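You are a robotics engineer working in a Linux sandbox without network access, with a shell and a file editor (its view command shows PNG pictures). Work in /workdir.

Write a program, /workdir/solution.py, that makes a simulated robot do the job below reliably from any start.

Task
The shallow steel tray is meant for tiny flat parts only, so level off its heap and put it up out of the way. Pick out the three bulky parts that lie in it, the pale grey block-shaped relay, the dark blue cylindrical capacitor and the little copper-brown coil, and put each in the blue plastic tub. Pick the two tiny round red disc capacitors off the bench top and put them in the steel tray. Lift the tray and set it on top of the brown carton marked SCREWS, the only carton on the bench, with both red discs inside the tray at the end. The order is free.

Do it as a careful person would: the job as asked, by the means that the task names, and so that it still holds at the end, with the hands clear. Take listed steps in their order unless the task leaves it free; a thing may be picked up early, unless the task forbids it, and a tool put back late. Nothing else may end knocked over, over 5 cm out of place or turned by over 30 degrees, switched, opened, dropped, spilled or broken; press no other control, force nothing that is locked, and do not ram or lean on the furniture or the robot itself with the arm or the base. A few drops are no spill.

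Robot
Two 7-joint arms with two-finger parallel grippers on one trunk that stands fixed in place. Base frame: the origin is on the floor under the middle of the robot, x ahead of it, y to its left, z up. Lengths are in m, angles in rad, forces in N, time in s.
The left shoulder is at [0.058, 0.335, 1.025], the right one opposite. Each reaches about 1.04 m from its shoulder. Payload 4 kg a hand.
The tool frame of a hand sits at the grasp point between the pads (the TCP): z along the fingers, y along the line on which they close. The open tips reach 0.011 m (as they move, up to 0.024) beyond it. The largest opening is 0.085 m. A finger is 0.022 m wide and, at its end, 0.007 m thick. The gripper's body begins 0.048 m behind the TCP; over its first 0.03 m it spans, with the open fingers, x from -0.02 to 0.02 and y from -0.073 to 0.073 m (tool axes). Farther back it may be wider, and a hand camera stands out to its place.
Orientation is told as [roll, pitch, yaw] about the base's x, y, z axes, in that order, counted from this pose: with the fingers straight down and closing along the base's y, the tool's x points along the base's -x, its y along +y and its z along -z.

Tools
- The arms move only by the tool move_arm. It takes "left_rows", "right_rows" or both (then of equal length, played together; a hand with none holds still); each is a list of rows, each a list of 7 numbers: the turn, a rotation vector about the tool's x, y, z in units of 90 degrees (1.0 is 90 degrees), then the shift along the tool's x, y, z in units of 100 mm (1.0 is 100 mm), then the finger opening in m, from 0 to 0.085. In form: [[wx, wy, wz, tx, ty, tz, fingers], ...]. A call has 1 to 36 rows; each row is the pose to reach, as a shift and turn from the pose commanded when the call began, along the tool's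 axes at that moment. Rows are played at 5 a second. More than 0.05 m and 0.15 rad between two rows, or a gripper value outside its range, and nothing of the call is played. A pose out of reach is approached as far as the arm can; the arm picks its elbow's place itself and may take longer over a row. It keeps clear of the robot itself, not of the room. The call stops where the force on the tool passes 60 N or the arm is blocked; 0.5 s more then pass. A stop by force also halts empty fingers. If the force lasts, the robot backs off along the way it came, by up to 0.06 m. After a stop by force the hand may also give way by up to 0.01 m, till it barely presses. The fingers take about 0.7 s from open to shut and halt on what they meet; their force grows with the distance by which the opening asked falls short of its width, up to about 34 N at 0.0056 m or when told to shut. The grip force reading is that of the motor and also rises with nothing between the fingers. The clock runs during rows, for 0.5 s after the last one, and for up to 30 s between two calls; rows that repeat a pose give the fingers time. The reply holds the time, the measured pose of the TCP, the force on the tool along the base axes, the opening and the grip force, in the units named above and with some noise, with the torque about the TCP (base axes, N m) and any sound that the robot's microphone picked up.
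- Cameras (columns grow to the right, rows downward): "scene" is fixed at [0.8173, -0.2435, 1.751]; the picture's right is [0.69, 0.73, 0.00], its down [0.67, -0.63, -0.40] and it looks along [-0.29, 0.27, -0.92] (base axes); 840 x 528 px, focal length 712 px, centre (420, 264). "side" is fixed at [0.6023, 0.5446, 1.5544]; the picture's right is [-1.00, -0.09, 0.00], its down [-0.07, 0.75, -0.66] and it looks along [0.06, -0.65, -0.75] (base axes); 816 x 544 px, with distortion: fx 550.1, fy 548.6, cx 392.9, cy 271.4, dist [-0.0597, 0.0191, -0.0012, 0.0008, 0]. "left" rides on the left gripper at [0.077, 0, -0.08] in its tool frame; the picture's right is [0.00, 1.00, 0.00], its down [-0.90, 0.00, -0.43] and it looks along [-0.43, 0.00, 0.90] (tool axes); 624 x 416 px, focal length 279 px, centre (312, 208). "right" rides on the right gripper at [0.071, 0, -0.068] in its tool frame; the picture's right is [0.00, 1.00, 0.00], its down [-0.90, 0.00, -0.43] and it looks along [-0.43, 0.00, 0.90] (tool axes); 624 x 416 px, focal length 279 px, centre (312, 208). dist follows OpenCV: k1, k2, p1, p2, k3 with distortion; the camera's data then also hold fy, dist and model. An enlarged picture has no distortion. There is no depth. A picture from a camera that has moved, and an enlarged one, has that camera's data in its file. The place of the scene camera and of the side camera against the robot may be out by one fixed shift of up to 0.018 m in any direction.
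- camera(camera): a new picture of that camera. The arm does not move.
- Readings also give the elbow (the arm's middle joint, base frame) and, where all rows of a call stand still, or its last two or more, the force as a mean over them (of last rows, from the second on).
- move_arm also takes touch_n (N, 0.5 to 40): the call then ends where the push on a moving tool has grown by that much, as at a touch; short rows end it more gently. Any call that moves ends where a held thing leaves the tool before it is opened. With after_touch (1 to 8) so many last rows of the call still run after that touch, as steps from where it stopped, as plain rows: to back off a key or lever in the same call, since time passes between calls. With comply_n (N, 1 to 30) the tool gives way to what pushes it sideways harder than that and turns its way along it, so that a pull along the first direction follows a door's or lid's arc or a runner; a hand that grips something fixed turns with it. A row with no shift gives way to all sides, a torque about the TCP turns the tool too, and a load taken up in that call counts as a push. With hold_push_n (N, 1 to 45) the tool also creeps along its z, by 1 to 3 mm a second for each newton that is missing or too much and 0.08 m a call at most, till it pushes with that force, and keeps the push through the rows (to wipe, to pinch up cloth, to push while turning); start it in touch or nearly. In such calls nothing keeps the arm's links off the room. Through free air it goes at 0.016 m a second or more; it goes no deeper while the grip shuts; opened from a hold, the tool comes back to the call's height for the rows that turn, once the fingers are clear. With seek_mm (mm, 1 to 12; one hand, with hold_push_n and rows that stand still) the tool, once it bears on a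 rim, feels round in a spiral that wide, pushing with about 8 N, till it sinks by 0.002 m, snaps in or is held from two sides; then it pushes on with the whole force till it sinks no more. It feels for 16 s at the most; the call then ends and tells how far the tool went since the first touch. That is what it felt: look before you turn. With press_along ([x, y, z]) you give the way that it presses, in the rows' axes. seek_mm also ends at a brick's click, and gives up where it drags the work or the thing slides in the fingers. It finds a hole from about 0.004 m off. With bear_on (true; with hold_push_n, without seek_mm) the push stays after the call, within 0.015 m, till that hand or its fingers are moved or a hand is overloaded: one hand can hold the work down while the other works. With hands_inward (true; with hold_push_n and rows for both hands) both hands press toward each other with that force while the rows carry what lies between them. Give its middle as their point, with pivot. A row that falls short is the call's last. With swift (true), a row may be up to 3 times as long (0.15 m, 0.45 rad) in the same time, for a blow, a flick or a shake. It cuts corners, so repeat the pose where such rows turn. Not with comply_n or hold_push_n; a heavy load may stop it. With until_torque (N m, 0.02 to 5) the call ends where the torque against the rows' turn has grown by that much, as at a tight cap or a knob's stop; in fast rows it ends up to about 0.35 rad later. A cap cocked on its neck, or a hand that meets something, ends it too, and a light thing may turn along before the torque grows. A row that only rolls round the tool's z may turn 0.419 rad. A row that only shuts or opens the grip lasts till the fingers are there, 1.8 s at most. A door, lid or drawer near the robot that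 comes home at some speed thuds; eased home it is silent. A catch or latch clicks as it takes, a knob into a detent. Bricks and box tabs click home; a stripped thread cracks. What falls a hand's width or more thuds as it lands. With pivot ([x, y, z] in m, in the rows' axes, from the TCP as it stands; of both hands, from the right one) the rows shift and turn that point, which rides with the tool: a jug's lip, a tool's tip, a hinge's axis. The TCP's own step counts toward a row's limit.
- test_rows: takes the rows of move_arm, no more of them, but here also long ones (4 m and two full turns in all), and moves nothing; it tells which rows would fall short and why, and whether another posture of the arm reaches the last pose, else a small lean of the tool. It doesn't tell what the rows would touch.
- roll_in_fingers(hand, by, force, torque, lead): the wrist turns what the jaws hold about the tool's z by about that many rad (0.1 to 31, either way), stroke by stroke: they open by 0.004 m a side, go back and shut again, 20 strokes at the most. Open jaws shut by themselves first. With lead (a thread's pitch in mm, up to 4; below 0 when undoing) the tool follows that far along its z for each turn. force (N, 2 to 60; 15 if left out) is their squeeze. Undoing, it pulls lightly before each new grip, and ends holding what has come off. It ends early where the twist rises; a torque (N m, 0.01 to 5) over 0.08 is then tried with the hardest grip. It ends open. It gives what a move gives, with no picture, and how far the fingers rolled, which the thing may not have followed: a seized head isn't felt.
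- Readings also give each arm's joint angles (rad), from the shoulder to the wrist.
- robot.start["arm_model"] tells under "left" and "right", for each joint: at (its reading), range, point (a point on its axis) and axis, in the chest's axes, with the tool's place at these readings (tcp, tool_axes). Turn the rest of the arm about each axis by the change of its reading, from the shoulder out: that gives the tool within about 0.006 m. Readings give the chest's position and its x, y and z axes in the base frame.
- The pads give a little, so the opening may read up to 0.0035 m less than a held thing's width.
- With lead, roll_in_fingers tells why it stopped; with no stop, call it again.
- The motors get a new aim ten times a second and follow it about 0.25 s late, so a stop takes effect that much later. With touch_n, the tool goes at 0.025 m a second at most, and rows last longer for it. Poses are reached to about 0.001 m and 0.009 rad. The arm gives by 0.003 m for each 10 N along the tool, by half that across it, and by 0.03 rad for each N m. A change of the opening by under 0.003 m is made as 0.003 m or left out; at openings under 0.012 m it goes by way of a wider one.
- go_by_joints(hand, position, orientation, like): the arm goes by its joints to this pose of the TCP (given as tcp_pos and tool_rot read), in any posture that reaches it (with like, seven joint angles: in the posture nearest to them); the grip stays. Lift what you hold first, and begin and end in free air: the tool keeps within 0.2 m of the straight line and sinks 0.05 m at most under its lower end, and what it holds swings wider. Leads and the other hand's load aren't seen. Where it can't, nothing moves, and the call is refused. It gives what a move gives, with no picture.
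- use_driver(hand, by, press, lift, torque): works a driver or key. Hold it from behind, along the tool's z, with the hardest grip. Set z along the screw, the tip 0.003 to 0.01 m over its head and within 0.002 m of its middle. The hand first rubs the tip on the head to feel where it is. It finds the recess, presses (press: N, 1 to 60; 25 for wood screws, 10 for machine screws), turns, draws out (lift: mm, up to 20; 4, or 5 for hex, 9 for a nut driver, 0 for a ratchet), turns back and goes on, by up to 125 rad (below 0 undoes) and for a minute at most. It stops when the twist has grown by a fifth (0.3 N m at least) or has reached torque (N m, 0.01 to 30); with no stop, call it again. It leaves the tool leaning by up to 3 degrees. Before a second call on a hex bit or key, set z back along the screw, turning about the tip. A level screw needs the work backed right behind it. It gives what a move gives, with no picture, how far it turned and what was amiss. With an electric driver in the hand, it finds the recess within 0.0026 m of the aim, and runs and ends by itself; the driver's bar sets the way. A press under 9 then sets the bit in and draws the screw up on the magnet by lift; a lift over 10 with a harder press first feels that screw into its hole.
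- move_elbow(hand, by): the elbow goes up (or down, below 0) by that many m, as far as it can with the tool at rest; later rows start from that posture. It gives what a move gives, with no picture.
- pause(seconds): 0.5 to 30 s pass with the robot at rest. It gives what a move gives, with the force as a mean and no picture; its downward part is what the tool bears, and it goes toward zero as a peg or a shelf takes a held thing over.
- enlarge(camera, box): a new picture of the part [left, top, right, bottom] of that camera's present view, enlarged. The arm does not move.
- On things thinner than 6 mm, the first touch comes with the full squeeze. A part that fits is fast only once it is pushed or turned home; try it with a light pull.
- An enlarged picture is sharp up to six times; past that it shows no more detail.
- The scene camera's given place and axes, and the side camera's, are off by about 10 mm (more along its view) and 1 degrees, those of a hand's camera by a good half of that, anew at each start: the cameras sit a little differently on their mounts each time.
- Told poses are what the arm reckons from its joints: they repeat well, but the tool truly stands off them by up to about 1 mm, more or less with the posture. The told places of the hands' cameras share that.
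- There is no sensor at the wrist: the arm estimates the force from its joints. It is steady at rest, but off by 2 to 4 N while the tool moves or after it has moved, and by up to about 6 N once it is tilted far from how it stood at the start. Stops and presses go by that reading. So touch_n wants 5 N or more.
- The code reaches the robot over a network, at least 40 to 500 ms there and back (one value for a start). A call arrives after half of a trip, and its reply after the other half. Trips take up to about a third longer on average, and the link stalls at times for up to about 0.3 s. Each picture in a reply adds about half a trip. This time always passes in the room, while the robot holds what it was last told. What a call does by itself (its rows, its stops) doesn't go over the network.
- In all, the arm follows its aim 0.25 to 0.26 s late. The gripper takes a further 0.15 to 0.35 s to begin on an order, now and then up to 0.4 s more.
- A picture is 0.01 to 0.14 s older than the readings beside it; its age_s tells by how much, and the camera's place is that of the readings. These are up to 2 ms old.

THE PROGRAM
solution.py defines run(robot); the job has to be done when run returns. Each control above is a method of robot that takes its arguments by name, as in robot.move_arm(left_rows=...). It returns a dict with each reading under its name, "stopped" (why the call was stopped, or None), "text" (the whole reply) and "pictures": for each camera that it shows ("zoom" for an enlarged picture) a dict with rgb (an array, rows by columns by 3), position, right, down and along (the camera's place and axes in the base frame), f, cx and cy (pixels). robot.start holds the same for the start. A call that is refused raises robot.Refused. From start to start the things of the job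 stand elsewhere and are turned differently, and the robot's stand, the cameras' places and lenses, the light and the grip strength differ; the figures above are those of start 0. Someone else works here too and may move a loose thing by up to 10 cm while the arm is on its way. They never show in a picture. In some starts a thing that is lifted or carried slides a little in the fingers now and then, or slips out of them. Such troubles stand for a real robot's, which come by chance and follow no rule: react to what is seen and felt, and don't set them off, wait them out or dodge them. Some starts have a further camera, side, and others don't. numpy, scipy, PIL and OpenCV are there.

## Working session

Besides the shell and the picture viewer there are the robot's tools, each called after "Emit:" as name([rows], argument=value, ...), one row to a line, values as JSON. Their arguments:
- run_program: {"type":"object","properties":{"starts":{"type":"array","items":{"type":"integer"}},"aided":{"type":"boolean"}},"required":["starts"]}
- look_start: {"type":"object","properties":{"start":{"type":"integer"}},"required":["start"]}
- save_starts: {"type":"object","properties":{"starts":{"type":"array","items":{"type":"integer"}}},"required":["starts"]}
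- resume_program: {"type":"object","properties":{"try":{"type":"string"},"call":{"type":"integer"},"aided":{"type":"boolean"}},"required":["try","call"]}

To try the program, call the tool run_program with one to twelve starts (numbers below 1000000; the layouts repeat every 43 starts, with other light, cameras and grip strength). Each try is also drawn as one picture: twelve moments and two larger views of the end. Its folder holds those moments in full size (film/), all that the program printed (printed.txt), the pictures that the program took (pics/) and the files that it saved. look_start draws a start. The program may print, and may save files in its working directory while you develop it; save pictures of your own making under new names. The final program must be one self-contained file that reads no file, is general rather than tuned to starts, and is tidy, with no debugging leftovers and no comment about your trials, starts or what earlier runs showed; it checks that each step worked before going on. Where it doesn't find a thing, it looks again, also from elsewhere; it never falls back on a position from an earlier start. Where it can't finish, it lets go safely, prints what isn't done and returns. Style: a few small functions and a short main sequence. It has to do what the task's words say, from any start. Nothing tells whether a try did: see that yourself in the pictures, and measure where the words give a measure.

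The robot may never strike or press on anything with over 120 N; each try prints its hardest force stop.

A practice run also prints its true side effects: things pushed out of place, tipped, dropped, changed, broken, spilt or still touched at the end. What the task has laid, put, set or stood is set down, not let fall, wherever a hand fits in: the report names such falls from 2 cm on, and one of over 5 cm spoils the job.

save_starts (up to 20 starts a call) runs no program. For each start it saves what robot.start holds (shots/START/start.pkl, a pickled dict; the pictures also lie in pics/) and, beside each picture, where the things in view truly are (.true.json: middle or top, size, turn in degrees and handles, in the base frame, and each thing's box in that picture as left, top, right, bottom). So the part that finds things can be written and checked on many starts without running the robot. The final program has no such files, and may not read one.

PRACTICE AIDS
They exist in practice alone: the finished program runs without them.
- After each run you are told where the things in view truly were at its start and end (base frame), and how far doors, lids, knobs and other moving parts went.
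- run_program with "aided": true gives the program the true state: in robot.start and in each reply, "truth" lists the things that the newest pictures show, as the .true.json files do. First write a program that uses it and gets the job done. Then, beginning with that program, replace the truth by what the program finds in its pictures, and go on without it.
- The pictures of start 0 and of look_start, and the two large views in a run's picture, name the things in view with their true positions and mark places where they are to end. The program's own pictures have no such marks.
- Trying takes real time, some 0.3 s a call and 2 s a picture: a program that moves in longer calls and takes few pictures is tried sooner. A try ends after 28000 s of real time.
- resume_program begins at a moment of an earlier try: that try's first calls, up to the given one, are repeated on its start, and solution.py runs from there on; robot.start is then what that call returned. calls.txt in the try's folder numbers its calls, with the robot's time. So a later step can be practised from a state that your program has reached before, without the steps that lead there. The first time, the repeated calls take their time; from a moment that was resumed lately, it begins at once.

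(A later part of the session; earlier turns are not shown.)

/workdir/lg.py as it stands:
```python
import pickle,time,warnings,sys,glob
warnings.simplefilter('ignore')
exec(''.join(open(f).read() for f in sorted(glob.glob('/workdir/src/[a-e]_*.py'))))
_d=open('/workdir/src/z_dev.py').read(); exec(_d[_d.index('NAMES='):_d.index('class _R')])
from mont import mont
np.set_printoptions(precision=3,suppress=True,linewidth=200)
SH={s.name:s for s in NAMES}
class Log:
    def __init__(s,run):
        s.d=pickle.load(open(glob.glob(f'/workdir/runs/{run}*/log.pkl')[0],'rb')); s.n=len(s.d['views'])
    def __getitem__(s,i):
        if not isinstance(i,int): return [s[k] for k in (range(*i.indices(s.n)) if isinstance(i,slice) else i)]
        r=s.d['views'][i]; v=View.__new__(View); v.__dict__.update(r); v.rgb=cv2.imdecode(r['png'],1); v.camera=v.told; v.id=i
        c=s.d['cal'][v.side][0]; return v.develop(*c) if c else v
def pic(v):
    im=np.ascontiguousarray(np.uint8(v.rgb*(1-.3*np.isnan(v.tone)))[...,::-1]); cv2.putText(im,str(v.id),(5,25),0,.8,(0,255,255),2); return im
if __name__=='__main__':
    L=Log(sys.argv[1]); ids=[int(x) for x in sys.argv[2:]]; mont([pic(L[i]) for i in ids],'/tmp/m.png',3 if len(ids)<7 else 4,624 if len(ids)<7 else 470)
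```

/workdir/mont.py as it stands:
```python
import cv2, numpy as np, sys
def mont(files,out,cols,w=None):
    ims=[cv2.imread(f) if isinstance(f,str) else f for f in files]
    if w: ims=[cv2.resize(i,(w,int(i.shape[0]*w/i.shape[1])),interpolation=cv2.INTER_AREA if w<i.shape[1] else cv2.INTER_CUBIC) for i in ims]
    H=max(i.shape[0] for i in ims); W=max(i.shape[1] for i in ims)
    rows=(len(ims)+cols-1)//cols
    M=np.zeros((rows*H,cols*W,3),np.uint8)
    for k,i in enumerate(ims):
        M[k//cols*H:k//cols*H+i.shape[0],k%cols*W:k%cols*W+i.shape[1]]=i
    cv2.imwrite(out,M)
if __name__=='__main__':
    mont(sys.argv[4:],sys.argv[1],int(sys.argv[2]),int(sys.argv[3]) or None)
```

```bash
cd /workdir && cat runs/013_start30/dev.txt | cut -c1-130 | head -230
```

```text
[13 26s] survey  cpu 0.1
[13 26s] calibrate ([-0.0, 2.6, -0.8, -1.4, -2.9, -3.5], 1786, np.float64(0.7599)) cpu 1.5
    v0+6 r0.42    carton 1.04 @(0.778 -0.130 0.760 86) err(-0.5 -0.5 0)
    v6+3 r0.13    carton 0.94 @(0.779 -0.131 0.760 86) err(0.5 -1.5 0)
    v0+6 r0.42    tub 0.94 @(0.599 -0.075 0.760 0) err(-0.5 0.0 0)
    v9+3 r0.13    tub 1.38 @(0.599 -0.075 0.760 0) err(-0.5 0.0 0)
    v0+6 r0.42    tray 0.76 @(0.680 0.040 0.760 175) err(-0.0 -0.5 0)
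    v12+3 r0.13    tray 0.97 @(0.680 0.040 0.760 175) err(-0.0 0.0 0)
    v15+3 r0.10    relay 1.12 @(0.720 0.040 0.764 89) err(-0.5 0.0 -1)
    v15+3 r0.11    tray 0.98 @(0.680 0.040 0.760 175) err(-0.0 0.0 -0)
    v15+3 r0.07    relay 1.12 @(0.720 0.040 0.764 89) err(-0.5 0.0 -1)
    v15+3 r0.07    coil 1.16 @(0.679 0.038 0.764 -1) err(-0.6 -0.1 -1)
    v15+3 r0.07    capacitor 1.24 @(0.643 0.040 0.764 91) err(0.7 -0.4 1)
    v15+3 r0.07 no disc 0.72 @(0.678 0.039 0.764 -180) err(51.8 -89.5 -34)
    v15+3 r0.07 no disc 0.72 @(0.678 0.039 0.764 -180) err(51.8 -89.5 -34)
[37 64s] plan_pick relay cost 0.35 (0.714 0.040 0.789) h4 l17 r-0 w0.0280 spot (0, 0) cpu 0.0
    v18+1 r0.02    relay 1.10 @(0.720 0.040 0.764 91) err(0.0 0.0 1)
[41 70s] confirm [0.5 0.  0. ] cpu 0.0
[43 76s] touch_down -0.8 mm F[0.2, -1.5, 0.5] cpu 0.0
[45 79s] set_fingers 0.0000 -> 0.0284 f29 cpu 0.0
[46 81s] pick HELD 0.0284 cpu 1.1
[46 81s] plan_put cost 0.19 (0.583 -0.081 0.792) h90 l18 r0 cpu 0.7
    here 1.31 rival 1.31 [0. 0. 0.]
[49 91s] confirm [0. 0. 0.] cpu 0.1
[51 97s] touch_down -1.1 mm F[0.2, 0.5, -0.8] cpu 0.0
    here 0.90 rival 0.90 [0. 2. 0.]
[52 97s] confirm [0. 0. 0.] cpu 0.1
[53 99s] set_fingers 0.0350 -> 0.0349 f0 cpu 0.0
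    v21+3 r0.13    tub 1.33 @(0.599 -0.075 0.760 0) err(-0.5 0.0 0)
    v21+3 r0.07    relay 1.14 @(0.583 -0.072 0.765 -1) err(0.0 0.0 -0)
    v21+3 r0.07 no coil 0.45 @(0.658 -0.099 0.765 105) err(-22.5 -137.1 -75)
    v21+3 r0.07 no capacitor 0.56 @(0.582 -0.077 0.765 -4) err(-61.0 -116.9 86)
[62 110s] count relay in tub: 1 cpu 0.7
[62 110s] deliver relay True ======== cpu 2.8
    v24+3 r0.10    coil 1.17 @(0.680 0.038 0.764 -1) err(-0.7 0.2 -1)
    v24+3 r0.11    tray 0.98 @(0.681 0.041 0.760 175) err(-0.0 0.5 -0)
    v24+3 r0.07 no relay 0.37 @(0.642 0.040 0.764 91) err(59.0 112.0 -88)
    v24+3 r0.07    coil 1.18 @(0.680 0.038 0.764 -1) err(-0.6 0.4 -1)
    v24+3 r0.07    capacitor 1.24 @(0.644 0.040 0.764 89) err(0.7 0.1 -1)
    v24+3 r0.07 no disc 0.73 @(0.679 0.040 0.764 -180) err(52.8 -89.3 -34)
    v24+3 r0.07 no disc 0.73 @(0.679 0.040 0.764 -180) err(52.8 -89.3 -34)
[68 118s] plan_pick coil cost 0.00 (0.676 0.038 0.790) h-1 l17 r-0 w0.0115 spot (0, 0) cpu 0.1
    v27+1 r0.02    coil 1.09 @(0.682 0.038 0.764 -1) err(0.8 0.2 -1)
[72 124s] confirm [1.5 0.  0. ] cpu 0.0
[74 129s] touch_down -0.1 mm F[-1.2, 0.2, 0.3] cpu 0.0
[76 133s] set_fingers 0.0000 -> 0.0120 f29 cpu 0.0
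[77 134s] pick HELD 0.0120 cpu 1.1
[77 134s] plan_put cost 0.03 (0.628 -0.075 0.792) h0 l18 r-0 cpu 0.7
    here 0.85 rival 0.85 [0. 0. 0.]
[79 140s] confirm [0. 0. 0.] cpu 0.1
[81 145s] touch_down -1.0 mm F[-0.6, -2.1, -1.5] cpu 0.0
    here 0.56 rival 0.56 [4. 0. 0.]
[82 145s] confirm [0. 0. 0.] cpu 0.1
[83 148s] set_fingers 0.0185 -> 0.0183 f0 cpu 0.0
    v30+3 r0.13    tub 1.31 @(0.600 -0.075 0.760 0) err(-0.5 0.0 0)
    v30+3 r0.07    relay 1.16 @(0.584 -0.072 0.765 -1) err(0.0 -0.5 -0)
    v30+3 r0.07    coil 1.02 @(0.632 -0.075 0.765 -1) err(0.3 0.3 -1)
    v30+3 r0.07 no capacitor 0.46 @(0.642 -0.073 0.765 -7) err(-1.9 -113.4 83)
[92 159s] count coil in tub: 1 cpu 0.7
[92 159s] deliver coil True ======== cpu 2.8
    v33+3 r0.10    capacitor 1.25 @(0.644 0.040 0.764 89) err(0.2 0.4 -1)
    v33+3 r0.11    tray 0.98 @(0.681 0.041 0.760 175) err(-0.5 0.5 -0)
    v33+3 r0.07 no relay 0.40 @(0.630 0.060 0.764 86) err(46.0 132.0 87)
    v33+3 r0.07 no coil 0.49 @(0.738 0.000 0.764 61) err(105.7 75.2 61)
    v33+3 r0.07    capacitor 1.25 @(0.644 0.040 0.764 89) err(0.2 0.1 -1)
    v33+3 r0.07 no disc 0.51 @(0.737 -0.003 0.764 -180) err(110.8 -132.0 -34)
    v33+3 r0.07 no disc 0.51 @(0.737 -0.003 0.764 -180) err(110.8 -132.0 -34)
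[98 167s] plan_pick capacitor cost 1.09 (0.649 0.035 0.792) h99 l23 r10 w0.0145 spot (0, 0) cpu 0.1
    v36+1 r0.02    capacitor 1.23 @(0.644 0.040 0.764 91) err(-0.2 -0.4 1)
[102 174s] confirm [-0.4 -0.8  0. ] cpu 0.1
[104 179s] touch_down -0.3 mm F[-0.7, -0.3, -0.6] cpu 0.0
[106 183s] set_fingers 0.0000 -> 0.0000 f23 cpu 0.0
[107 185s] set_fingers 0.0195 -> 0.0200 f0 cpu 0.0
[108 186s] pick FAILED cpu 1.2
    v37+3 r0.10    capacitor 1.22 @(0.706 0.019 0.764 91) err(0.8 -0.6 -2)
    v37+3 r0.11    tray 0.97 @(0.681 0.041 0.760 175) err(-0.5 0.5 0)
    v37+3 r0.07 no relay 0.44 @(0.722 0.006 0.764 -1) err(138.5 77.5 -0)
    v37+3 r0.07 no coil 0.49 @(0.696 0.001 0.764 -7) err(64.2 76.4 -7)
    v37+3 r0.07    capacitor 1.22 @(0.706 0.020 0.764 91) err(0.8 -0.5 -2)
    v37+3 r0.07 no disc 0.54 @(0.709 0.008 0.764 -180) err(82.8 -120.8 -34)
    v37+3 r0.07 no disc 0.54 @(0.709 0.008 0.764 -180) err(82.8 -120.8 -34)
[116 196s] plan_pick capacitor cost 0.09 (0.706 0.016 0.789) h91 l10 r-0 w0.0145 spot (0, 0) cpu 0.0
    v40+1 r0.02    capacitor 1.07 @(0.705 0.017 0.764 91) err(0.1 -2.6 -2)
[120 204s] confirm [-0.8 -1.9  0. ] cpu 0.0
[122 209s] touch_down -0.2 mm F[-0.3, 1.3, 0.4] cpu 0.0
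[124 212s] set_fingers 0.0000 -> 0.0148 f29 cpu 0.0
[125 214s] pick HELD 0.0148 cpu 1.1
[125 214s] plan_put cost 4.23 (0.605 -0.071 0.795) h10 l40 r-15 cpu 1.3
    here 1.11 rival 1.11 [0. 0. 0.]
[128 225s] confirm [0. 0. 0.] cpu 0.1
[130 230s] touch_down 18.7 mm F[-0.5, 1.1, 1.9] cpu 0.0
    here 0.79 rival 0.79 [0. 0. 0.]
[131 230s] confirm [0. 0. 0.] cpu 0.1
    v43+3 r0.13    tub 1.17 @(0.600 -0.075 0.760 0) err(-0.5 0.0 0)
    v43+3 r0.07    relay 1.15 @(0.587 -0.072 0.765 -1) err(-0.5 0.5 -0)
    v43+3 r0.07    coil 1.01 @(0.632 -0.075 0.765 1) err(0.3 0.3 1)
    v43+3 r0.07 no capacitor 0.46 @(0.642 -0.073 0.765 -4) err(64.7 -12.8 -29)
[137 239s] plan_put cost 5.72 (0.606 -0.072 0.794) h0 l40 r-7 cpu 1.8
    here 1.12 rival 1.12 [0. 0. 0.]
[139 245s] confirm [0. 0. 0.] cpu 0.1
[141 250s] touch_down 19.1 mm F[0.0, -0.3, 2.3] cpu 0.0
    here 0.82 rival 0.82 [0. 0. 0.]
[142 250s] confirm [0. 0. 0.] cpu 0.1
    v48+3 r0.13    tub 1.17 @(0.600 -0.075 0.760 0) err(-0.5 0.0 0)
    v48+3 r0.07    relay 1.19 @(0.589 -0.073 0.765 -1) err(-0.5 0.5 -0)
    v48+3 r0.07    coil 1.02 @(0.632 -0.075 0.765 -1) err(0.3 0.3 -1)
    v48+3 r0.07 no capacitor 0.46 @(0.642 -0.074 0.765 7) err(64.3 -13.1 -19)
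[148 259s] plan_put cost 3.74 (0.554 -0.072 0.794) h0 l17 r-7 cpu 1.7
    here 1.17 rival 1.17 [-2.  0.  0.]
[150 265s] confirm [0. 0. 0.] cpu 0.1
[152 269s] touch_down 32.1 mm F[-1.2, 0.5, -0.1] cpu 0.0
    here 0.91 rival 0.96 [-6.  0.  0.]
[153 269s] confirm [0. 0. 0.] cpu 0.1
    v53+3 r0.13    tub 1.18 @(0.602 -0.074 0.760 0) err(-0.5 0.5 0)
    v53+3 r0.07    relay 1.10 @(0.592 -0.073 0.765 -1) err(0.0 0.0 -0)
    v53+3 r0.07    coil 1.02 @(0.634 -0.074 0.765 -1) err(0.3 -0.5 -1)
    v53+3 r0.07 no capacitor 0.46 @(0.642 -0.074 0.765 1) err(64.8 -13.4 -25)
[159 278s] plan_put cost 3.55 (0.556 -0.075 0.793) h0 l17 r0 cpu 1.4
    here 1.20 rival 1.20 [-2.  0.  0.]
[161 284s] confirm [0. 0. 0.] cpu 0.1
[163 287s] touch_down 32.9 mm F[1.3, 0.5, 1.0] cpu 0.0
    here 0.94 rival 0.98 [-8.  0.  0.]
[164 287s] confirm [0. 0. 0.] cpu 0.1
[165 290s] set_fingers 0.0215 -> 0.0211 f0 cpu 0.0
    v58+3 r0.13    tub 1.31 @(0.603 -0.074 0.760 0) err(-0.5 0.5 0)
    v58+3 r0.07    relay 1.17 @(0.593 -0.073 0.765 -1) err(0.0 0.0 -0)
    v58+3 r0.07    coil 1.02 @(0.635 -0.074 0.765 -1) err(0.3 -0.2 -1)
    v58+3 r0.07 no capacitor 0.65 @(0.553 -0.073 0.765 -1) err(-0.7 1.3 1)
[174 300s] count capacitor in tub: 0 cpu 0.6
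    v61+3 r0.10 no capacitor 0.49 @(0.522 -0.060 0.760 -1) err(-32.0 13.4 1)
    v0+6 r0.42    capacitor 0.81 @(0.641 0.042 0.760 91) err(-0.5 2.1 1)
    v64+3 r0.10 no capacitor 0.41 @(0.726 0.004 0.764 68) err(171.9 77.9 70)
[198 334s] survey  cpu 0.2
    v67+6 r0.42 no capacitor 0.45 @(0.910 0.009 0.760 86) err(355.8 82.5 88)
    v67+6 r0.12 no capacitor 0.37 @(0.800 -0.026 0.850 -7) err(246.5 48.0 -5)
    v67+6 r0.42 no capacitor 0.45 @(0.910 0.009 0.760 86) err(355.8 82.5 88)
    v67+6 r0.12 no capacitor 0.37 @(0.800 -0.026 0.850 -7) err(246.5 48.0 -5)
    v67+6 r0.42 no capacitor 0.45 @(0.910 0.009 0.760 86) err(355.8 82.5 88)
    v67+6 r0.12 no capacitor 0.37 @(0.800 -0.026 0.850 -7) err(246.5 48.0 -5)
    v73+3 r0.13    tub 1.31 @(0.603 -0.074 0.760 0) err(-0.5 0.5 0)
    v73+3 r0.07    relay 1.17 @(0.593 -0.073 0.765 -1) err(0.0 0.0 -0)
    v73+3 r0.07    coil 0.99 @(0.635 -0.074 0.765 1) err(0.3 -0.2 1)
    v73+3 r0.07 no capacitor 0.67 @(0.553 -0.072 0.765 -1) err(-1.1 1.7 1)
[204 346s] count capacitor in tub: 0 cpu 0.7
    v76+3 r0.10 no capacitor 0.49 @(0.522 -0.060 0.760 1) err(-32.0 13.4 3)
    v67+6 r0.42 no capacitor 0.45 @(0.910 0.009 0.760 86) err(355.8 82.5 88)
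[222 373s] survey  cpu 0.2
    v79+6 r0.42 no capacitor 0.44 @(0.910 0.009 0.760 86) err(356.2 82.5 88)
    v79+6 r0.12 no capacitor 0.37 @(0.804 -0.022 0.850 -1) err(250.4 51.5 1)
    v79+6 r0.42 no capacitor 0.44 @(0.910 0.009 0.760 86) err(356.2 82.5 88)
    v79+6 r0.12 no capacitor 0.37 @(0.804 -0.022 0.850 -1) err(250.4 51.5 1)
    v79+6 r0.42 no capacitor 0.44 @(0.910 0.009 0.760 86) err(356.2 82.5 88)
    v79+6 r0.12 no capacitor 0.37 @(0.804 -0.022 0.850 -1) err(250.4 51.5 1)
    v85+3 r0.13    tub 1.31 @(0.603 -0.074 0.760 0) err(-0.5 0.5 0)
    v85+3 r0.07    relay 1.13 @(0.593 -0.073 0.765 -1) err(0.0 0.0 -0)
    v85+3 r0.07    coil 1.01 @(0.635 -0.074 0.765 -1) err(0.3 -0.2 -1)
    v85+3 r0.07 no capacitor 0.66 @(0.553 -0.073 0.765 -1) err(-1.1 1.3 1)
[228 385s] count capacitor in tub: 0 cpu 0.8
[228 385s] deliver capacitor False ======== cpu 20.7
[241 411s] survey  cpu 0.1
[241 411s] calibrate ([-2.1, 2.1, -7.3, -2.7, 5.0, -1.7], 1483, np.float64(0.7621)) cpu 1.2
    v88+6 r0.42    disc 1.09 @(0.703 0.338 0.762 -180) err(-1.0 -1.3 87)
    v94+3 r0.04    disc 1.36 @(0.703 0.338 0.762 -180) err(-1.0 -0.8 87)
[247 421s] is_round True cpu 0.0
[247 421s] lead_heading disc 1.36 @(0.703 0.338 0.762 90) err(-1.0 -0.8 -3) cpu 0.0
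    v94+3 r0.11 no tray 0.00 @(0.597 0.103 0.760 108) err(-85.0 62.5 -67)
[247 421s] plan_pick disc cost 0.18 (0.703 0.343 0.788) h90 l10 r-0 w0.0090 spot (0, 0) cpu 0.0
    v97+1 r0.02    disc 1.42 @(0.704 0.338 0.762 -180) err(-0.2 -0.8 87)
[251 428s] confirm [0.8 0.  0. ] cpu 0.0
[253 434s] touch_down 0.8 mm F[-2.0, -0.6, -0.4] cpu 0.0
[255 438s] set_fingers 0.0060 -> 0.0069 f0 cpu 0.0
[256 440s] set_fingers 0.0160 -> 0.0155 f0 cpu 0.0
[257 441s] pick FAILED cpu 0.8
    v98+3 r0.04    disc 1.36 @(0.703 0.339 0.762 -180) err(-0.8 -0.5 86)
[265 452s] is_round True cpu 0.0
[265 452s] lead_heading disc 1.36 @(0.703 0.339 0.762 94) err(-0.8 -0.5 0) cpu 0.0
    v98+3 r0.11 no tray 0.00 @(0.607 0.121 0.760 108) err(-75.0 80.5 -67)
[265 452s] plan_pick disc cost 0.03 (0.704 0.337 0.788) h-86 l17 r-0 w0.0090 spot (0, 0) cpu 0.0
    v101+1 r0.02    disc 1.36 @(0.704 0.340 0.762 -180) err(-0.3 -0.3 86)
[269 459s] confirm [0.5 0.2 0. ] cpu 0.0
[271 465s] touch_down 0.7 mm F[-0.9, 0.0, 0.7] cpu 0.0
[273 468s] set_fingers 0.0060 -> 0.0056 f0 cpu 0.0
[274 470s] set_fingers 0.0160 -> 0.0160 f0 cpu 0.0
[275 471s] pick FAILED cpu 0.9
    v102+3 r0.04    disc 1.37 @(0.703 0.339 0.762 -180) err(-1.2 -0.5 84)
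[283 482s] is_round True cpu 0.0
[283 482s] lead_heading disc 1.37 @(0.703 0.339 0.762 94) err(-1.2 -0.5 -2) cpu 0.0
    v102+3 r0.11 no tray 0.00 @(0.567 0.039 0.760 -4) err(-115.0 -1.5 1)
[283 482s] plan_pick disc cost 0.23 (0.703 0.342 0.788) h-81 l-18 r-0 w0.0090 spot (0, 0) cpu 0.0
    v105+1 r0.02    disc 1.25 @(0.704 0.339 0.762 -180) err(-0.2 -1.3 84)
[287 490s] confirm [ 1.  -0.8  0. ] cpu 0.0
[289 495s] touch_down 0.4 mm F[0.8, -1.5, -1.1] cpu 0.0
[291 498s] set_fingers 0.0060 -> 0.0060 f0 cpu 0.0
[292 501s] set_fingers 0.0160 -> 0.0160 f0 cpu 0.0
[293 502s] pick FAILED cpu 0.9
    v106+3 r0.04    disc 1.35 @(0.703 0.340 0.762 -180) err(-0.7 -0.5 -86)
[301 513s] is_round True cpu 0.0
[301 513s] lead_heading disc 1.35 @(0.703 0.340 0.762 86) err(-0.7 -0.5 0) cpu 0.0
    v106+3 r0.11 no tray 0.00 @(0.607 0.121 0.760 108) err(-75.0 80.5 -67)
[301 513s] plan_pick disc cost 0.12 (0.703 0.340 0.789) h86 l-22 r-0 w0.0090 spot (0, 0) cpu 0.0
    v109+1 r0.02    disc 1.40 @(0.704 0.342 0.762 -180) err(0.0 1.2 -86)
[305 520s] confirm [0.8 1.8 0. ] cpu 0.0
[307 526s] touch_down -1.6 mm F[2.1, -1.6, 1.5] cpu 0.0
[309 530s] set_fingers 0.0060 -> 0.0092 f20 cpu 0.0
[310 532s] pick HELD 0.0092 cpu 1.0
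[310 532s] plan_put cost 0.06 (0.665 0.042 0.790) h-105 l-23 r-0 cpu 0.7
    here 1.14 rival 1.14 [0. 0. 0.]
[313 548s] confirm [0. 0. 0.] cpu 0.1
[315 553s] touch_down 0.5 mm F[0.0, -0.9, 1.9] cpu 0.0
    here 0.82 rival 0.82 [4. 0. 0.]
[316 553s] confirm [0. 0. 0.] cpu 0.1
[317 555s] set_fingers 0.0160 -> 0.0160 f0 cpu 0.0
    v112+3 r0.13    tray 1.13 @(0.682 0.040 0.762 175) err(-0.0 0.0 0)
    v112+3 r0.07 no relay 0.29 @(0.729 0.006 0.766 75) err(136.0 79.0 76)
    v112+3 r0.07 no coil 0.46 @(0.663 0.039 0.766 59) err(28.1 112.8 59)
    v112+3 r0.07 no capacitor 0.51 @(0.736 0.004 0.766 86) err(182.4 78.1 88)
    v112+3 r0.07    disc 1.30 @(0.665 0.042 0.766 -180) err(-1.1 0.1 -77)
    v112+3 r0.07 no disc 0.51 @(0.738 -0.004 0.766 -180) err(72.6 -45.9 -77)
[326 567s] count disc in tray: 1 cpu 0.7
    v88+6 r0.42    disc 0.97 @(0.627 0.129 0.762 -180) err(0.1 -0.3 -34)
    v115+3 r0.04    disc 1.32 @(0.626 0.128 0.762 -180) err(-0.7 -0.5 -34)
[332 575s] is_round True cpu 0.0
[332 575s] lead_heading disc 1.32 @(0.626 0.128 0.762 32) err(-0.7 -0.5 -2) cpu 0.0
    v115+3 r0.11 no tray 0.38 @(0.665 0.078 0.762 85) err(-16.5 37.5 -90)
[332 575s] plan_pick disc cost 0.00 (0.624 0.127 0.788) h-148 l17 r0 w0.0090 spot (0, 0) cpu 0.0
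    v118+1 r0.02    disc 1.34 @(0.627 0.128 0.762 -180) err(0.1 -0.5 -34)
[336 584s] confirm [0.8 0.  0. ] cpu 0.0
[338 589s] touch_down -1.7 mm F[2.0, -1.1, 5.7] cpu 0.0
[340 593s] set_fingers 0.0060 -> 0.0092 f21 cpu 0.0
[341 594s] pick HELD 0.0092 cpu 0.8
```

```bash
cd /workdir && python3 lg.py 013_start30 94 97 101 105 109 118 && sed -n 230,300p runs/013_start30/dev.txt | cut -c1-130; ls runs/013_start30; cat tab.py
```

```text
[341 594s] pick HELD 0.0092 cpu 0.8
[341 594s] plan_put cost 0.01 (0.700 0.037 0.792) h-25 l17 r0 cpu 0.6
    here 0.78 rival 0.78 [-2. -2.  0.]
[344 607s] confirm [0. 0. 0.] cpu 0.1
[346 612s] touch_down -1.4 mm F[-1.0, -1.2, 1.6] cpu 0.0
    here 0.48 rival 0.49 [ 68. -22.   0.]
[347 612s] confirm [0. 0. 0.] cpu 0.1
[348 615s] set_fingers 0.0160 -> 0.0160 f0 cpu 0.0
    v121+3 r0.13    tray 1.12 @(0.683 0.040 0.762 175) err(-0.0 -0.5 0)
    v121+3 r0.07 no relay 0.31 @(0.733 0.006 0.766 86) err(140.0 79.0 87)
    v121+3 r0.07 no coil 0.49 @(0.693 0.037 0.766 30) err(58.4 110.8 30)
    v121+3 r0.07 no capacitor 0.52 @(0.737 0.004 0.766 83) err(183.4 77.6 85)
    v121+3 r0.07    disc 1.29 @(0.666 0.042 0.766 -180) err(-1.1 -0.1 -77)
    v121+3 r0.07    disc 1.16 @(0.696 0.038 0.766 -180) err(-1.4 -0.1 24)
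[357 624s] count disc in tray: 2 cpu 0.7
[357 624s] deliver disc True ======== cpu 9.6
    v124+3 r0.13    tray 0.98 @(0.683 0.040 0.760 175) err(0.5 0.0 0)
[364 637s] plan_pick tray cost 0.32 (0.675 0.084 0.790) h-5 l38 r-0 w0.0030 spot (0, -0.043) cpu 0.0
    here 0.86 rival 0.85 [-2.  2.  0.]
[368 643s] confirm [0. 0. 0.] cpu 0.1
[370 649s] touch_down 0.0 mm F[0.5, -1.1, 1.2] cpu 0.0
[372 653s] set_fingers 0.0000 -> 0.0028 f24 cpu 0.0
[373 655s] pick HELD 0.0028 cpu 0.5
[373 655s] plan_put cost 0.00 (0.756 -0.092 0.880) h16 l38 r-0 cpu 0.0
    here 0.37 rival 0.43 [ 4. 58.  0.]
[375 659s] confirm [0. 0. 0.] cpu 0.1
[377 664s] touch_down -0.7 mm F[-1.4, -0.1, 3.0] cpu 0.0
    here 0.55 rival 0.55 [-2.  0.  0.]
[378 664s] confirm [0. 0. 0.] cpu 0.1
[379 668s] set_fingers 0.0100 -> 0.0099 f0 cpu 0.0
    v130+3 r0.13 no carton 0.52 @(0.780 -0.131 0.760 86) err(1.0 -1.5 0)
    v79+6 r0.42    carton 1.03 @(0.778 -0.130 0.760 86) err(-0.5 -0.5 0)
    v133+3 r0.13 no carton 0.52 @(0.780 -0.131 0.760 86) err(1.0 -1.5 0)
[406 707s] survey  cpu 0.2
    v136+6 r0.42    carton 0.56 @(0.779 -0.130 0.760 86) err(-0.5 -0.5 0)
    v142+3 r0.13 no carton 0.51 @(0.780 -0.131 0.760 86) err(0.5 -1.5 0)
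    v136+6 r0.42 no carton 0.33 @(0.629 -0.178 0.760 0) err(-150.5 -49.0 -86)
    v136+6 r0.42 no carton 0.33 @(0.629 -0.178 0.760 0) err(-150.5 -49.0 -86)
[412 719s] count tray in carton: 0 cpu 12.0
    v145+3 r0.13 no tray 0.37 @(0.843 -0.113 0.850 15) err(61.5 17.1 -1)
    v136+6 r0.42 no tray 0.39 @(0.473 -0.265 0.760 90) err(-309.0 -134.5 74)
[430 753s] survey  cpu 0.2
    v148+6 r0.42 no tray 0.39 @(0.473 -0.264 0.760 90) err(-309.0 -134.0 74)
    v148+6 r0.12 no tray 0.37 @(0.723 -0.146 0.850 15) err(-59.0 -16.0 -1)
    v148+6 r0.42 no tray 0.39 @(0.473 -0.264 0.760 90) err(-309.0 -134.0 74)
    v148+6 r0.12 no tray 0.37 @(0.723 -0.146 0.850 15) err(-59.0 -16.0 -1)
    v148+6 r0.42 no tray 0.39 @(0.473 -0.264 0.760 90) err(-309.0 -134.0 74)
    v148+6 r0.12 no tray 0.37 @(0.723 -0.146 0.850 15) err(-59.0 -16.0 -1)
    v154+3 r0.13 no carton 0.51 @(0.780 -0.131 0.760 86) err(1.0 -1.5 0)
    v148+6 r0.42    carton 0.56 @(0.779 -0.130 0.760 86) err(0.0 -0.5 0)
    v157+3 r0.13 no carton 0.52 @(0.779 -0.131 0.760 86) err(0.5 -1.5 0)
[454 799s] survey  cpu 0.2
    v160+6 r0.42    carton 0.57 @(0.779 -0.130 0.760 86) err(-0.5 -0.5 0)
    v166+3 r0.13 no carton 0.51 @(0.780 -0.131 0.760 86) err(1.0 -1.5 0)
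    v160+6 r0.42 no carton 0.34 @(0.629 -0.178 0.760 0) err(-150.5 -49.0 -86)
    v160+6 r0.42 no carton 0.34 @(0.629 -0.178 0.760 0) err(-150.5 -49.0 -86)
[460 810s] count tray in carton: 0 cpu 12.1
    v169+3 r0.13 no tray 0.38 @(0.843 -0.112 0.850 15) err(61.5 17.6 -1)
    v160+6 r0.42 no tray 0.40 @(0.472 -0.265 0.760 90) err(-309.5 -135.0 74)
[478 844s] survey  cpu 0.2
    v172+6 r0.42 no tray 0.39 @(0.473 -0.265 0.760 90) err(-309.0 -134.5 74)
    v172+6 r0.12 no tray 0.36 @(0.723 -0.147 0.850 15) err(-59.0 -16.5 -1)
    v172+6 r0.42 no tray 0.39 @(0.473 -0.265 0.760 90) err(-309.0 -134.5 74)
    v172+6 r0.12 no tray 0.36 @(0.723 -0.147 0.850 15) err(-59.0 -16.5 -1)
    v172+6 r0.42 no tray 0.39 @(0.473 -0.265 0.760 90) err(-309.0 -134.5 74)
    v172+6 r0.12 no tray 0.36 @(0.723 -0.147 0.850 15) err(-59.0 -16.5 -1)
    v178+3 r0.13 no carton 0.51 @(0.780 -0.130 0.760 86) err(1.0 -1.0 0)
    v172+6 r0.42    carton 0.56 @(0.779 -0.130 0.760 86) err(0.0 -0.5 0)
    v181+3 r0.13 no carton 0.52 @(0.779 -0.131 0.760 86) err(0.5 -1.5 0)
[502 891s] survey  cpu 0.1
    v184+6 r0.42    carton 0.57 @(0.779 -0.130 0.760 86) err(-0.5 -0.5 0)
calls.txt
dev.txt
film
film.png
log.pkl
pics
printed.txt
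solution.py
import pickle, json, glob, os,sys
import numpy as np
def truth(s):
    out={}
    for f in sorted(glob.glob(f'shots/{s}/pics/*.true.json')):
        for t in json.load(open(f))['things']:
            out[(t['name'],tuple(t['centre']))]=t
    return list(out.values())
if __name__=='__main__':
  for s in sorted(int(x) for x in os.listdir('shots')):
    st=pickle.load(open(f'shots/{s}/start.pkl','rb'))
    print(s, list(st['pictures']), st['left_tcp_pos'], st['right_tcp_pos'], st['chest position'], st['pictures']['scene']['position'], st['pictures']['scene']['rgb'].shape, st['pictures']['scene']['f'], st['pictures']['left']['rgb'].shape, st['pictures']['left']['f'])
    for t in sorted(truth(s),key=lambda t:t['name']):
        if t['name'] in ('relay','blue parts tub','capacitor','choke coil','disc capacitor','parts tray','spares box'):
            print('    ',t['name'],t['centre'],t['size'],t['yaw'],t['tilt'],t['foot_top_z'])
```

View /tmp/m.png

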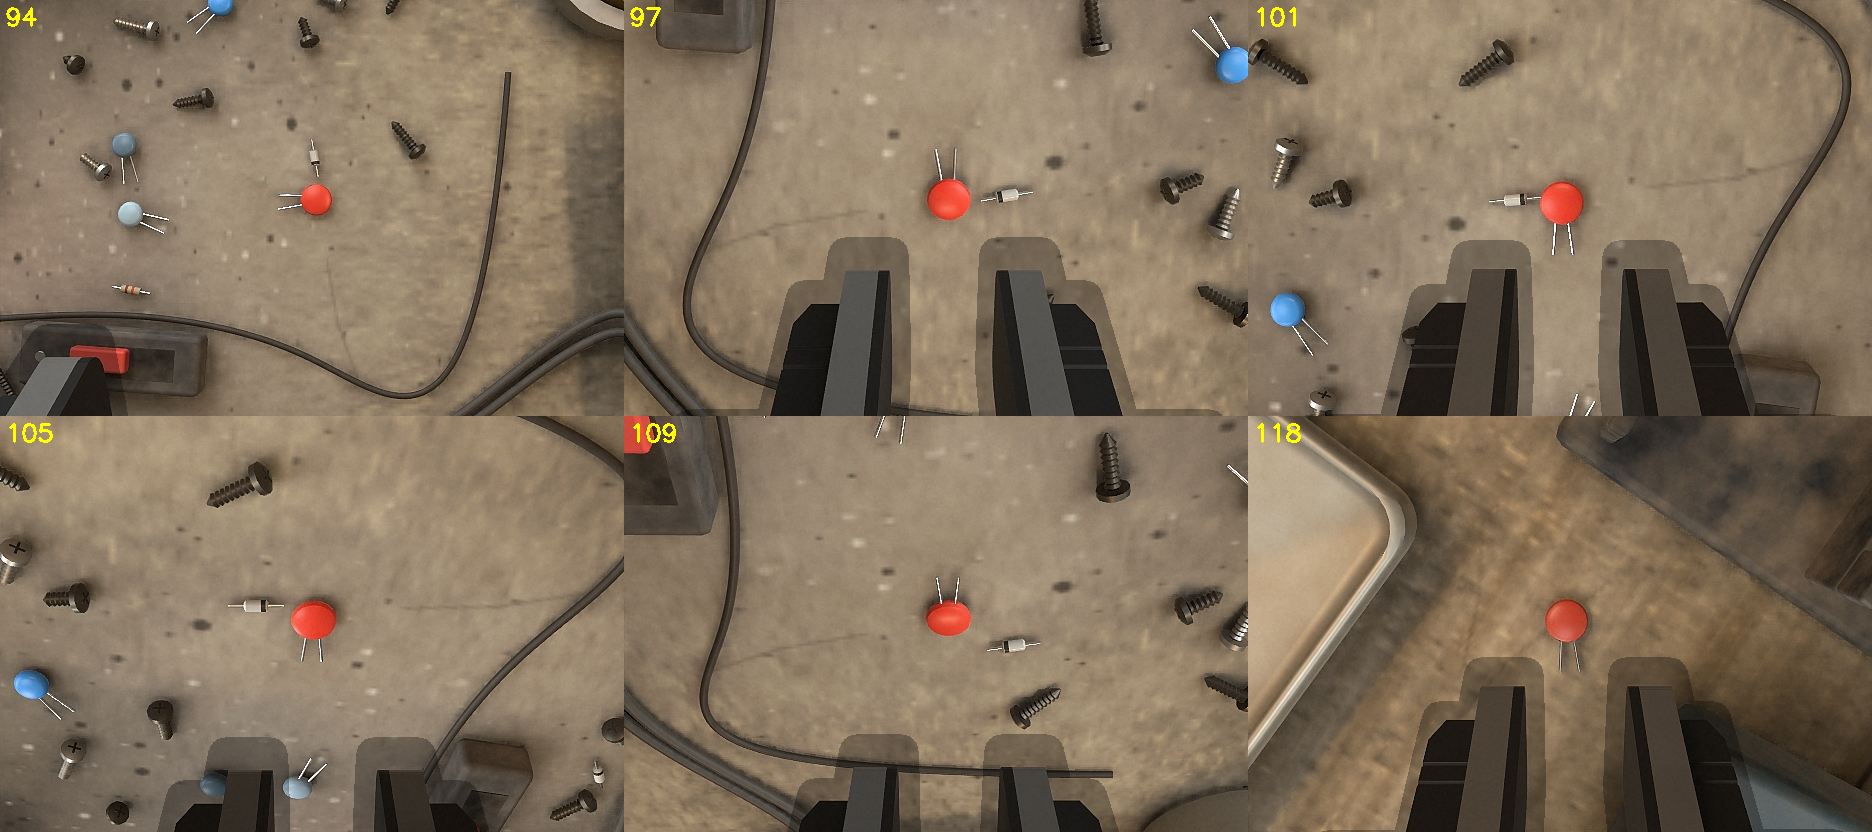

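```bash
cd /workdir && grep -E '^\[' runs/013_start20/dev.txt | cut -c1-120 | sed -n 20,110p; cat runs/013_start20/printed.txt | head -20
```

```text
[76 125s] plan_put cost 0.11 (0.621 -0.078 0.793) h90 l17 r8 cpu 0.6
[79 134s] confirm [0. 0. 0.] cpu 0.1
[81 140s] touch_down -1.6 mm F[-1.4, 0.3, 2.8] cpu 0.0
[82 140s] confirm [0. 0. 0.] cpu 0.1
[83 142s] set_fingers 0.0185 -> 0.0184 f0 cpu 0.0
[92 153s] count coil in tub: 1 cpu 0.7
[92 153s] deliver coil True ======== cpu 2.7
[98 160s] plan_pick capacitor cost 1.88 (0.697 0.036 0.791) h89 l25 r5 w0.0145 spot (0, 0) cpu 0.1
[102 166s] confirm [0. 0. 0.] cpu 0.1
[104 172s] touch_down 0.6 mm F[0.4, 0.8, 2.0] cpu 0.0
[106 175s] set_fingers 0.0000 -> 0.0149 f39 cpu 0.0
[107 177s] pick HELD 0.0149 cpu 1.2
[107 177s] plan_put cost 2.65 (0.644 -0.070 0.802) h-40 l-5 r-3 cpu 1.5
[110 189s] confirm [0. 0. 0.] cpu 0.1
[112 195s] touch_down -2.0 mm F[0.0, 1.6, 6.0] cpu 0.0
[113 195s] confirm [0. 0. 0.] cpu 0.1
[114 197s] set_fingers 0.0215 -> 0.0212 f0 cpu 0.0
[123 208s] count capacitor in tub: 0 cpu 0.7
[147 241s] survey  cpu 0.1
[159 258s] count capacitor in tub: 0 cpu 0.7
[177 285s] survey  cpu 0.2
[195 308s] count capacitor in tub: 0 cpu 0.8
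[195 308s] deliver capacitor False ======== cpu 12.2
[208 332s] survey  cpu 0.1
[208 332s] calibrate ([-3.2, -1.2, 4.1, -7.4, 7.6, -3.7], 1539, np.float64(0.7594)) cpu 1.4
[214 342s] is_round True cpu 0.0
[214 342s] lead_heading disc 1.35 @(0.780 0.274 0.759 90) err(-0.3 -0.3 -1) cpu 0.0
[214 342s] plan_pick disc cost 0.27 (0.780 0.275 0.786) h-85 l27 r-0 w0.0090 spot (0, 0) cpu 0.0
[218 349s] confirm [ 0.  -0.2  0. ] cpu 0.0
[220 354s] touch_down 0.8 mm F[-4.1, 1.7, 0.0] cpu 0.0
[222 357s] set_fingers 0.0060 -> 0.0092 f25 cpu 0.0
[223 359s] pick HELD 0.0092 cpu 0.8
[223 359s] plan_put cost 0.01 (0.747 0.041 0.791) h-25 l28 r0 cpu 0.6
[225 366s] confirm [0. 0. 0.] cpu 0.1
[227 371s] touch_down -0.0 mm F[-1.8, 0.2, 1.6] cpu 0.0
[228 371s] confirm [0. 0. 0.] cpu 0.1
[229 373s] set_fingers 0.0160 -> 0.0159 f0 cpu 0.0
[238 382s] count disc in tray: 1 cpu 0.7
[244 391s] is_round True cpu 0.0
[244 391s] lead_heading disc 1.24 @(0.875 0.379 0.759 350) err(-0.6 -0.5 1) cpu 0.0
[244 391s] plan_pick disc cost 1.07 (0.877 0.379 0.786) h-10 l20 r-0 w0.0090 spot (0, 0) cpu 0.0
[248 396s] confirm [ 0.2 -0.2  0. ] cpu 0.0
[250 401s] touch_down 1.9 mm F[-2.6, -1.6, 0.4] cpu 0.0
[252 404s] set_fingers 0.0060 -> 0.0084 f28 cpu 0.0
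[254 407s] set_fingers 0.0160 -> 0.0159 f0 cpu 0.0
[255 409s] pick FAILED cpu 1.0
[263 416s] is_round True cpu 0.0
[263 416s] lead_heading disc 1.24 @(0.876 0.378 0.759 352) err(-0.3 -0.7 2) cpu 0.0
[263 416s] plan_pick disc cost 0.32 (0.871 0.379 0.785) h-8 l35 r-0 w0.0090 spot (0, 0) cpu 0.0
[267 422s] confirm [ 0.  -0.2  0. ] cpu 0.0
[269 427s] touch_down 0.7 mm F[-2.4, -1.9, 1.6] cpu 0.0
[271 430s] set_fingers 0.0060 -> 0.0092 f26 cpu 0.0
[272 432s] pick HELD 0.0092 cpu 1.0
[272 432s] plan_put cost 0.01 (0.714 0.043 0.790) h-27 l35 r-0 cpu 0.6
[274 438s] confirm [0. 0. 0.] cpu 0.1
[276 444s] touch_down -0.1 mm F[-4.9, -0.2, 1.2] cpu 0.0
[277 444s] confirm [0. 0. 0.] cpu 0.1
[278 446s] set_fingers 0.0160 -> 0.0159 f0 cpu 0.0
[287 455s] count disc in tray: 2 cpu 0.7
[287 455s] deliver disc True ======== cpu 7.7
[294 468s] plan_pick tray cost 0.87 (0.722 -0.003 0.789) h-7 l17 r-0 w0.0030 spot (0, 0.043) cpu 0.0
[298 474s] confirm [0. 0. 0.] cpu 0.1
[300 479s] touch_down 1.0 mm F[0.6, -0.1, 2.2] cpu 0.0
[302 482s] set_fingers 0.0000 -> 0.0027 f34 cpu 0.0
[303 484s] pick HELD 0.0027 cpu 0.5
[303 484s] plan_put cost 0.00 (0.622 -0.281 0.883) h7 l17 r-0 cpu 0.0
[305 490s] confirm [0. 0. 0.] cpu 0.1
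[307 495s] touch_down -0.2 mm F[-1.7, 0.7, 5.3] cpu 0.0
[308 495s] confirm [0. 0. 0.] cpu 0.1
[309 497s] set_fingers 0.0100 -> 0.0100 f0 cpu 0.0
[318 506s] count tray in carton: 1 cpu 1.6
[318 506s] deliver tray True ======== cpu 2.8
[324 514s] count disc in tray: 2 cpu 0.8
Not done: capacitor in the tub
```

```bash
cd /workdir && grep -vE ' no (relay|coil|capacitor|disc)' runs/013_start3/dev.txt | cut -c1-120 | sed -n 52,135p
```

```text
[92 179s] deliver coil True ======== cpu 2.9
    v33+3 r0.10    capacitor 1.32 @(0.645 -0.008 0.764 91) err(0.1 0.7 1)
    v33+3 r0.11    tray 1.29 @(0.682 -0.008 0.760 175) err(-0.5 1.0 0)
    v33+3 r0.07    capacitor 1.32 @(0.645 -0.008 0.764 91) err(0.2 0.6 1)
[98 188s] plan_pick capacitor cost 0.91 (0.650 -0.014 0.793) h96 l23 r10 w0.0145 spot (0, 0) cpu 0.1
    v36+1 r0.02    capacitor 1.32 @(0.645 -0.009 0.764 91) err(0.1 0.3 1)
[102 196s] confirm [ 0.  -0.4  0. ] cpu 0.1
[104 202s] touch_down -0.2 mm F[-1.4, -1.3, 1.3] cpu 0.0
[106 206s] set_fingers 0.0000 -> 0.0000 f29 cpu 0.0
[107 208s] set_fingers 0.0195 -> 0.0200 f0 cpu 0.0
[108 210s] pick FAILED cpu 1.2
    v37+3 r0.10    capacitor 1.23 @(0.700 -0.012 0.764 89) err(1.2 0.2 2)
    v37+3 r0.11    tray 1.31 @(0.683 -0.007 0.760 175) err(-0.0 0.5 0)
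    v37+3 r0.07    capacitor 1.23 @(0.700 -0.012 0.764 89) err(0.9 0.2 2)
[116 222s] plan_pick capacitor cost 0.09 (0.700 -0.015 0.790) h89 l10 r-0 w0.0145 spot (0, 0) cpu 0.0
    v40+1 r0.02    capacitor 1.18 @(0.699 -0.015 0.764 86) err(-0.0 -2.6 -1)
[120 229s] confirm [-1.2 -2.7  0. ] cpu 0.0
[122 235s] touch_down 0.1 mm F[-0.5, -1.8, 1.7] cpu 0.0
[124 239s] set_fingers 0.0000 -> 0.0148 f36 cpu 0.0
[125 241s] pick HELD 0.0148 cpu 1.0
[125 241s] plan_put cost 5.80 (0.712 -0.117 0.795) h15 l40 r-15 cpu 1.4
    here 1.10 rival 1.10 [0. 0. 0.]
[128 252s] confirm [0. 0. 0.] cpu 0.1
[130 258s] touch_down 2.3 mm F[0.8, -1.0, 2.5] cpu 0.0
    here 0.74 rival 0.74 [2. 0. 0.]
[131 258s] confirm [0. 0. 0.] cpu 0.1
[132 261s] set_fingers 0.0215 -> 0.0212 f0 cpu 0.0
    v43+3 r0.13    tub 1.31 @(0.707 -0.118 0.760 5) err(-0.0 0.0 -0)
    v43+3 r0.07    relay 1.01 @(0.671 -0.126 0.765 31) err(-0.0 0.0 0)
    v43+3 r0.07    coil 1.07 @(0.739 -0.117 0.765 146) err(0.1 0.7 -0)
    v43+3 r0.07    capacitor 0.92 @(0.723 -0.141 0.765 10) err(0.3 -0.1 6)
[141 272s] count capacitor in tub: 1 cpu 0.7
[141 272s] deliver capacitor True ======== cpu 4.8
[154 301s] survey  cpu 0.1
[154 301s] calibrate ([2.2, 1.1, 10.8, 4.4, 8.4, -14.2], 2057, np.float64(0.7601)) cpu 1.6
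    v46+6 r0.42    disc 0.99 @(0.712 0.323 0.760 -180) err(-0.1 -0.8 70)
    v52+3 r0.04    disc 1.33 @(0.712 0.323 0.760 -180) err(-0.1 -0.5 70)
[160 314s] is_round True cpu 0.0
[160 314s] lead_heading disc 1.33 @(0.712 0.323 0.760 294) err(-0.1 -0.5 4) cpu 0.0
    v52+3 r0.11 no tray 0.00 @(0.568 -0.009 0.760 -4) err(-114.5 -1.5 1)
[160 314s] plan_pick disc cost 0.00 (0.712 0.325 0.786) h114 l17 r-0 w0.0090 spot (0, 0) cpu 0.0
    v55+1 r0.02    disc 1.37 @(0.712 0.323 0.760 -180) err(-0.6 -0.3 70)
[164 323s] confirm [-0.5  0.2  0. ] cpu 0.0
[166 329s] touch_down 0.5 mm F[0.8, -1.1, -0.2] cpu 0.0
[168 333s] set_fingers 0.0060 -> 0.0093 f23 cpu 0.0
[169 335s] pick HELD 0.0093 cpu 0.9
[169 335s] plan_put cost 0.05 (0.666 -0.007 0.792) h-5 l25 r-0 cpu 0.4
    here 1.04 rival 1.04 [ 0. -2.  0.]
[172 346s] confirm [0. 0. 0.] cpu 0.1
[174 352s] touch_down -0.6 mm F[-1.6, 0.4, -1.2] cpu 0.0
    here 0.89 rival 0.89 [ 0. -2.  0.]
[175 352s] confirm [0. 0. 0.] cpu 0.1
[176 354s] set_fingers 0.0160 -> 0.0159 f0 cpu 0.0
    v58+3 r0.13    tray 1.24 @(0.684 -0.008 0.760 175) err(1.0 -0.5 -0)
    v58+3 r0.07    disc 1.23 @(0.667 -0.008 0.764 -180) err(0.0 -0.4 5)
[185 366s] count disc in tray: 1 cpu 0.8
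    v46+6 r0.42    disc 0.71 @(0.628 0.407 0.760 -180) err(-45.0 -4.4 -41)
    v61+3 r0.04    disc 1.15 @(0.628 0.407 0.760 -180) err(-44.5 -4.9 -41)
[191 377s] is_round False cpu 0.0
    v46+6 r0.42    disc 0.71 @(0.655 0.358 0.760 -180) err(-18.5 -53.9 -41)
    v46+6 r0.42    disc 0.68 @(0.633 0.422 0.760 -180) err(-39.5 10.1 -41)
    v67+3 r0.04    disc 1.14 @(0.628 0.407 0.760 -180) err(-44.5 -5.1 -41)
[203 395s] is_round False cpu 0.0
[215 419s] survey  cpu 0.2
    v70+6 r0.42    disc 0.71 @(0.628 0.407 0.760 -180) err(-45.0 -4.4 -41)
    v76+3 r0.04    disc 1.14 @(0.628 0.407 0.760 -180) err(-44.5 -4.9 -41)
[221 430s] is_round False cpu 0.0
    v70+6 r0.42    disc 0.70 @(0.655 0.358 0.760 -180) err(-18.3 -53.9 -41)
    v79+3 r0.04    disc 0.90 @(0.656 0.348 0.760 -180) err(-17.3 -63.9 -41)
[227 438s] is_round False cpu 0.0
    v70+6 r0.42    disc 0.68 @(0.634 0.422 0.760 -180) err(-39.5 10.1 -41)
    v82+3 r0.04    disc 1.14 @(0.629 0.407 0.760 -180) err(-44.5 -4.9 -41)
[233 447s] is_round False cpu 0.0
    v85+3 r0.13    tray 1.25 @(0.683 -0.008 0.760 175) err(0.5 -0.5 -0)
    v85+3 r0.07    disc 1.23 @(0.667 -0.008 0.764 -180) err(0.0 -0.4 5)
[239 457s] count disc in tray: 1 cpu 0.6
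    v70+6 r0.42    disc 0.67 @(0.673 0.411 0.760 -180) err(0.5 -0.9 -41)
    v88+3 r0.04    disc 1.18 @(0.673 0.411 0.760 -180) err(0.5 -0.9 -41)
[245 468s] is_round True cpu 0.0
[245 468s] lead_heading disc 1.18 @(0.673 0.411 0.760 222) err(0.5 -0.9 1) cpu 0.0
    v88+3 r0.11 no tray 0.00 @(0.569 -0.010 0.760 -4) err(-114.0 -2.5 1)
[245 468s] plan_pick disc cost 0.25 (0.674 0.411 0.787) h42 l22 r-0 w0.0090 spot (0, 0) cpu 0.0
    v91+1 r0.02    disc 1.28 @(0.673 0.411 0.760 -180) err(0.2 -0.9 -41)
[249 474s] confirm [-0.2  0.   0. ] cpu 0.0
```

```bash
cd /workdir && sed -n 98,110p runs/013_start3/calls.txt | cut -c1-250; cp solution.py /tmp/sol_dev.py; cat > solution.py <<'E'
import numpy as np, cv2
def run(robot):
    ims=[]
    def snap(t):
        o=robot.camera(camera='right'); im=np.ascontiguousarray(o['pictures']['right']['rgb'][...,::-1]); cv2.putText(im,t,(5,25),0,.8,(0,255,255),2); ims.append(im)
        print(t,[ (x['centre'],x['yaw']) for x in o['truth'] if x['name']=='capacitor'])
    snap('0')
    for k,d in enumerate([.2,.15,.1,.05,.05,.05]):
        o=robot.move_arm(right_rows=[[0,0,0,0,0,d*(i+1)/4,.0195] for i in range(4)],touch_n=8)
        print(o['right_tcp_pos'],o['right_force'],o['stopped'])
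        snap(str(k+1))
    o=robot.move_arm(right_rows=[[0,0,0,0,0,-.015,.0195]]*3)
    o=robot.move_arm(right_rows=[[0,0,0,0,0,0,0]]*5); print(o['right_grip_width'])
    snap('shut')
    cv2.imwrite('m.png',np.vstack([np.hstack(ims[:4]),np.hstack(ims[4:8])])[::1,::1])
    print(' '*2500)
E
```

```text
98 188.2 s enlarge
99 190.6 s move_arm
100 194.5 s move_arm
101 196.1 s move_arm
102 196.4 s enlarge
103 199.7 s move_arm
104 202.3 s move_arm
105 203.8 s move_arm
106 206.2 s move_arm
107 208.4 s move_arm
108 209.9 s move_arm
109 211.2 s move_arm
110 215.1 s move_arm
```

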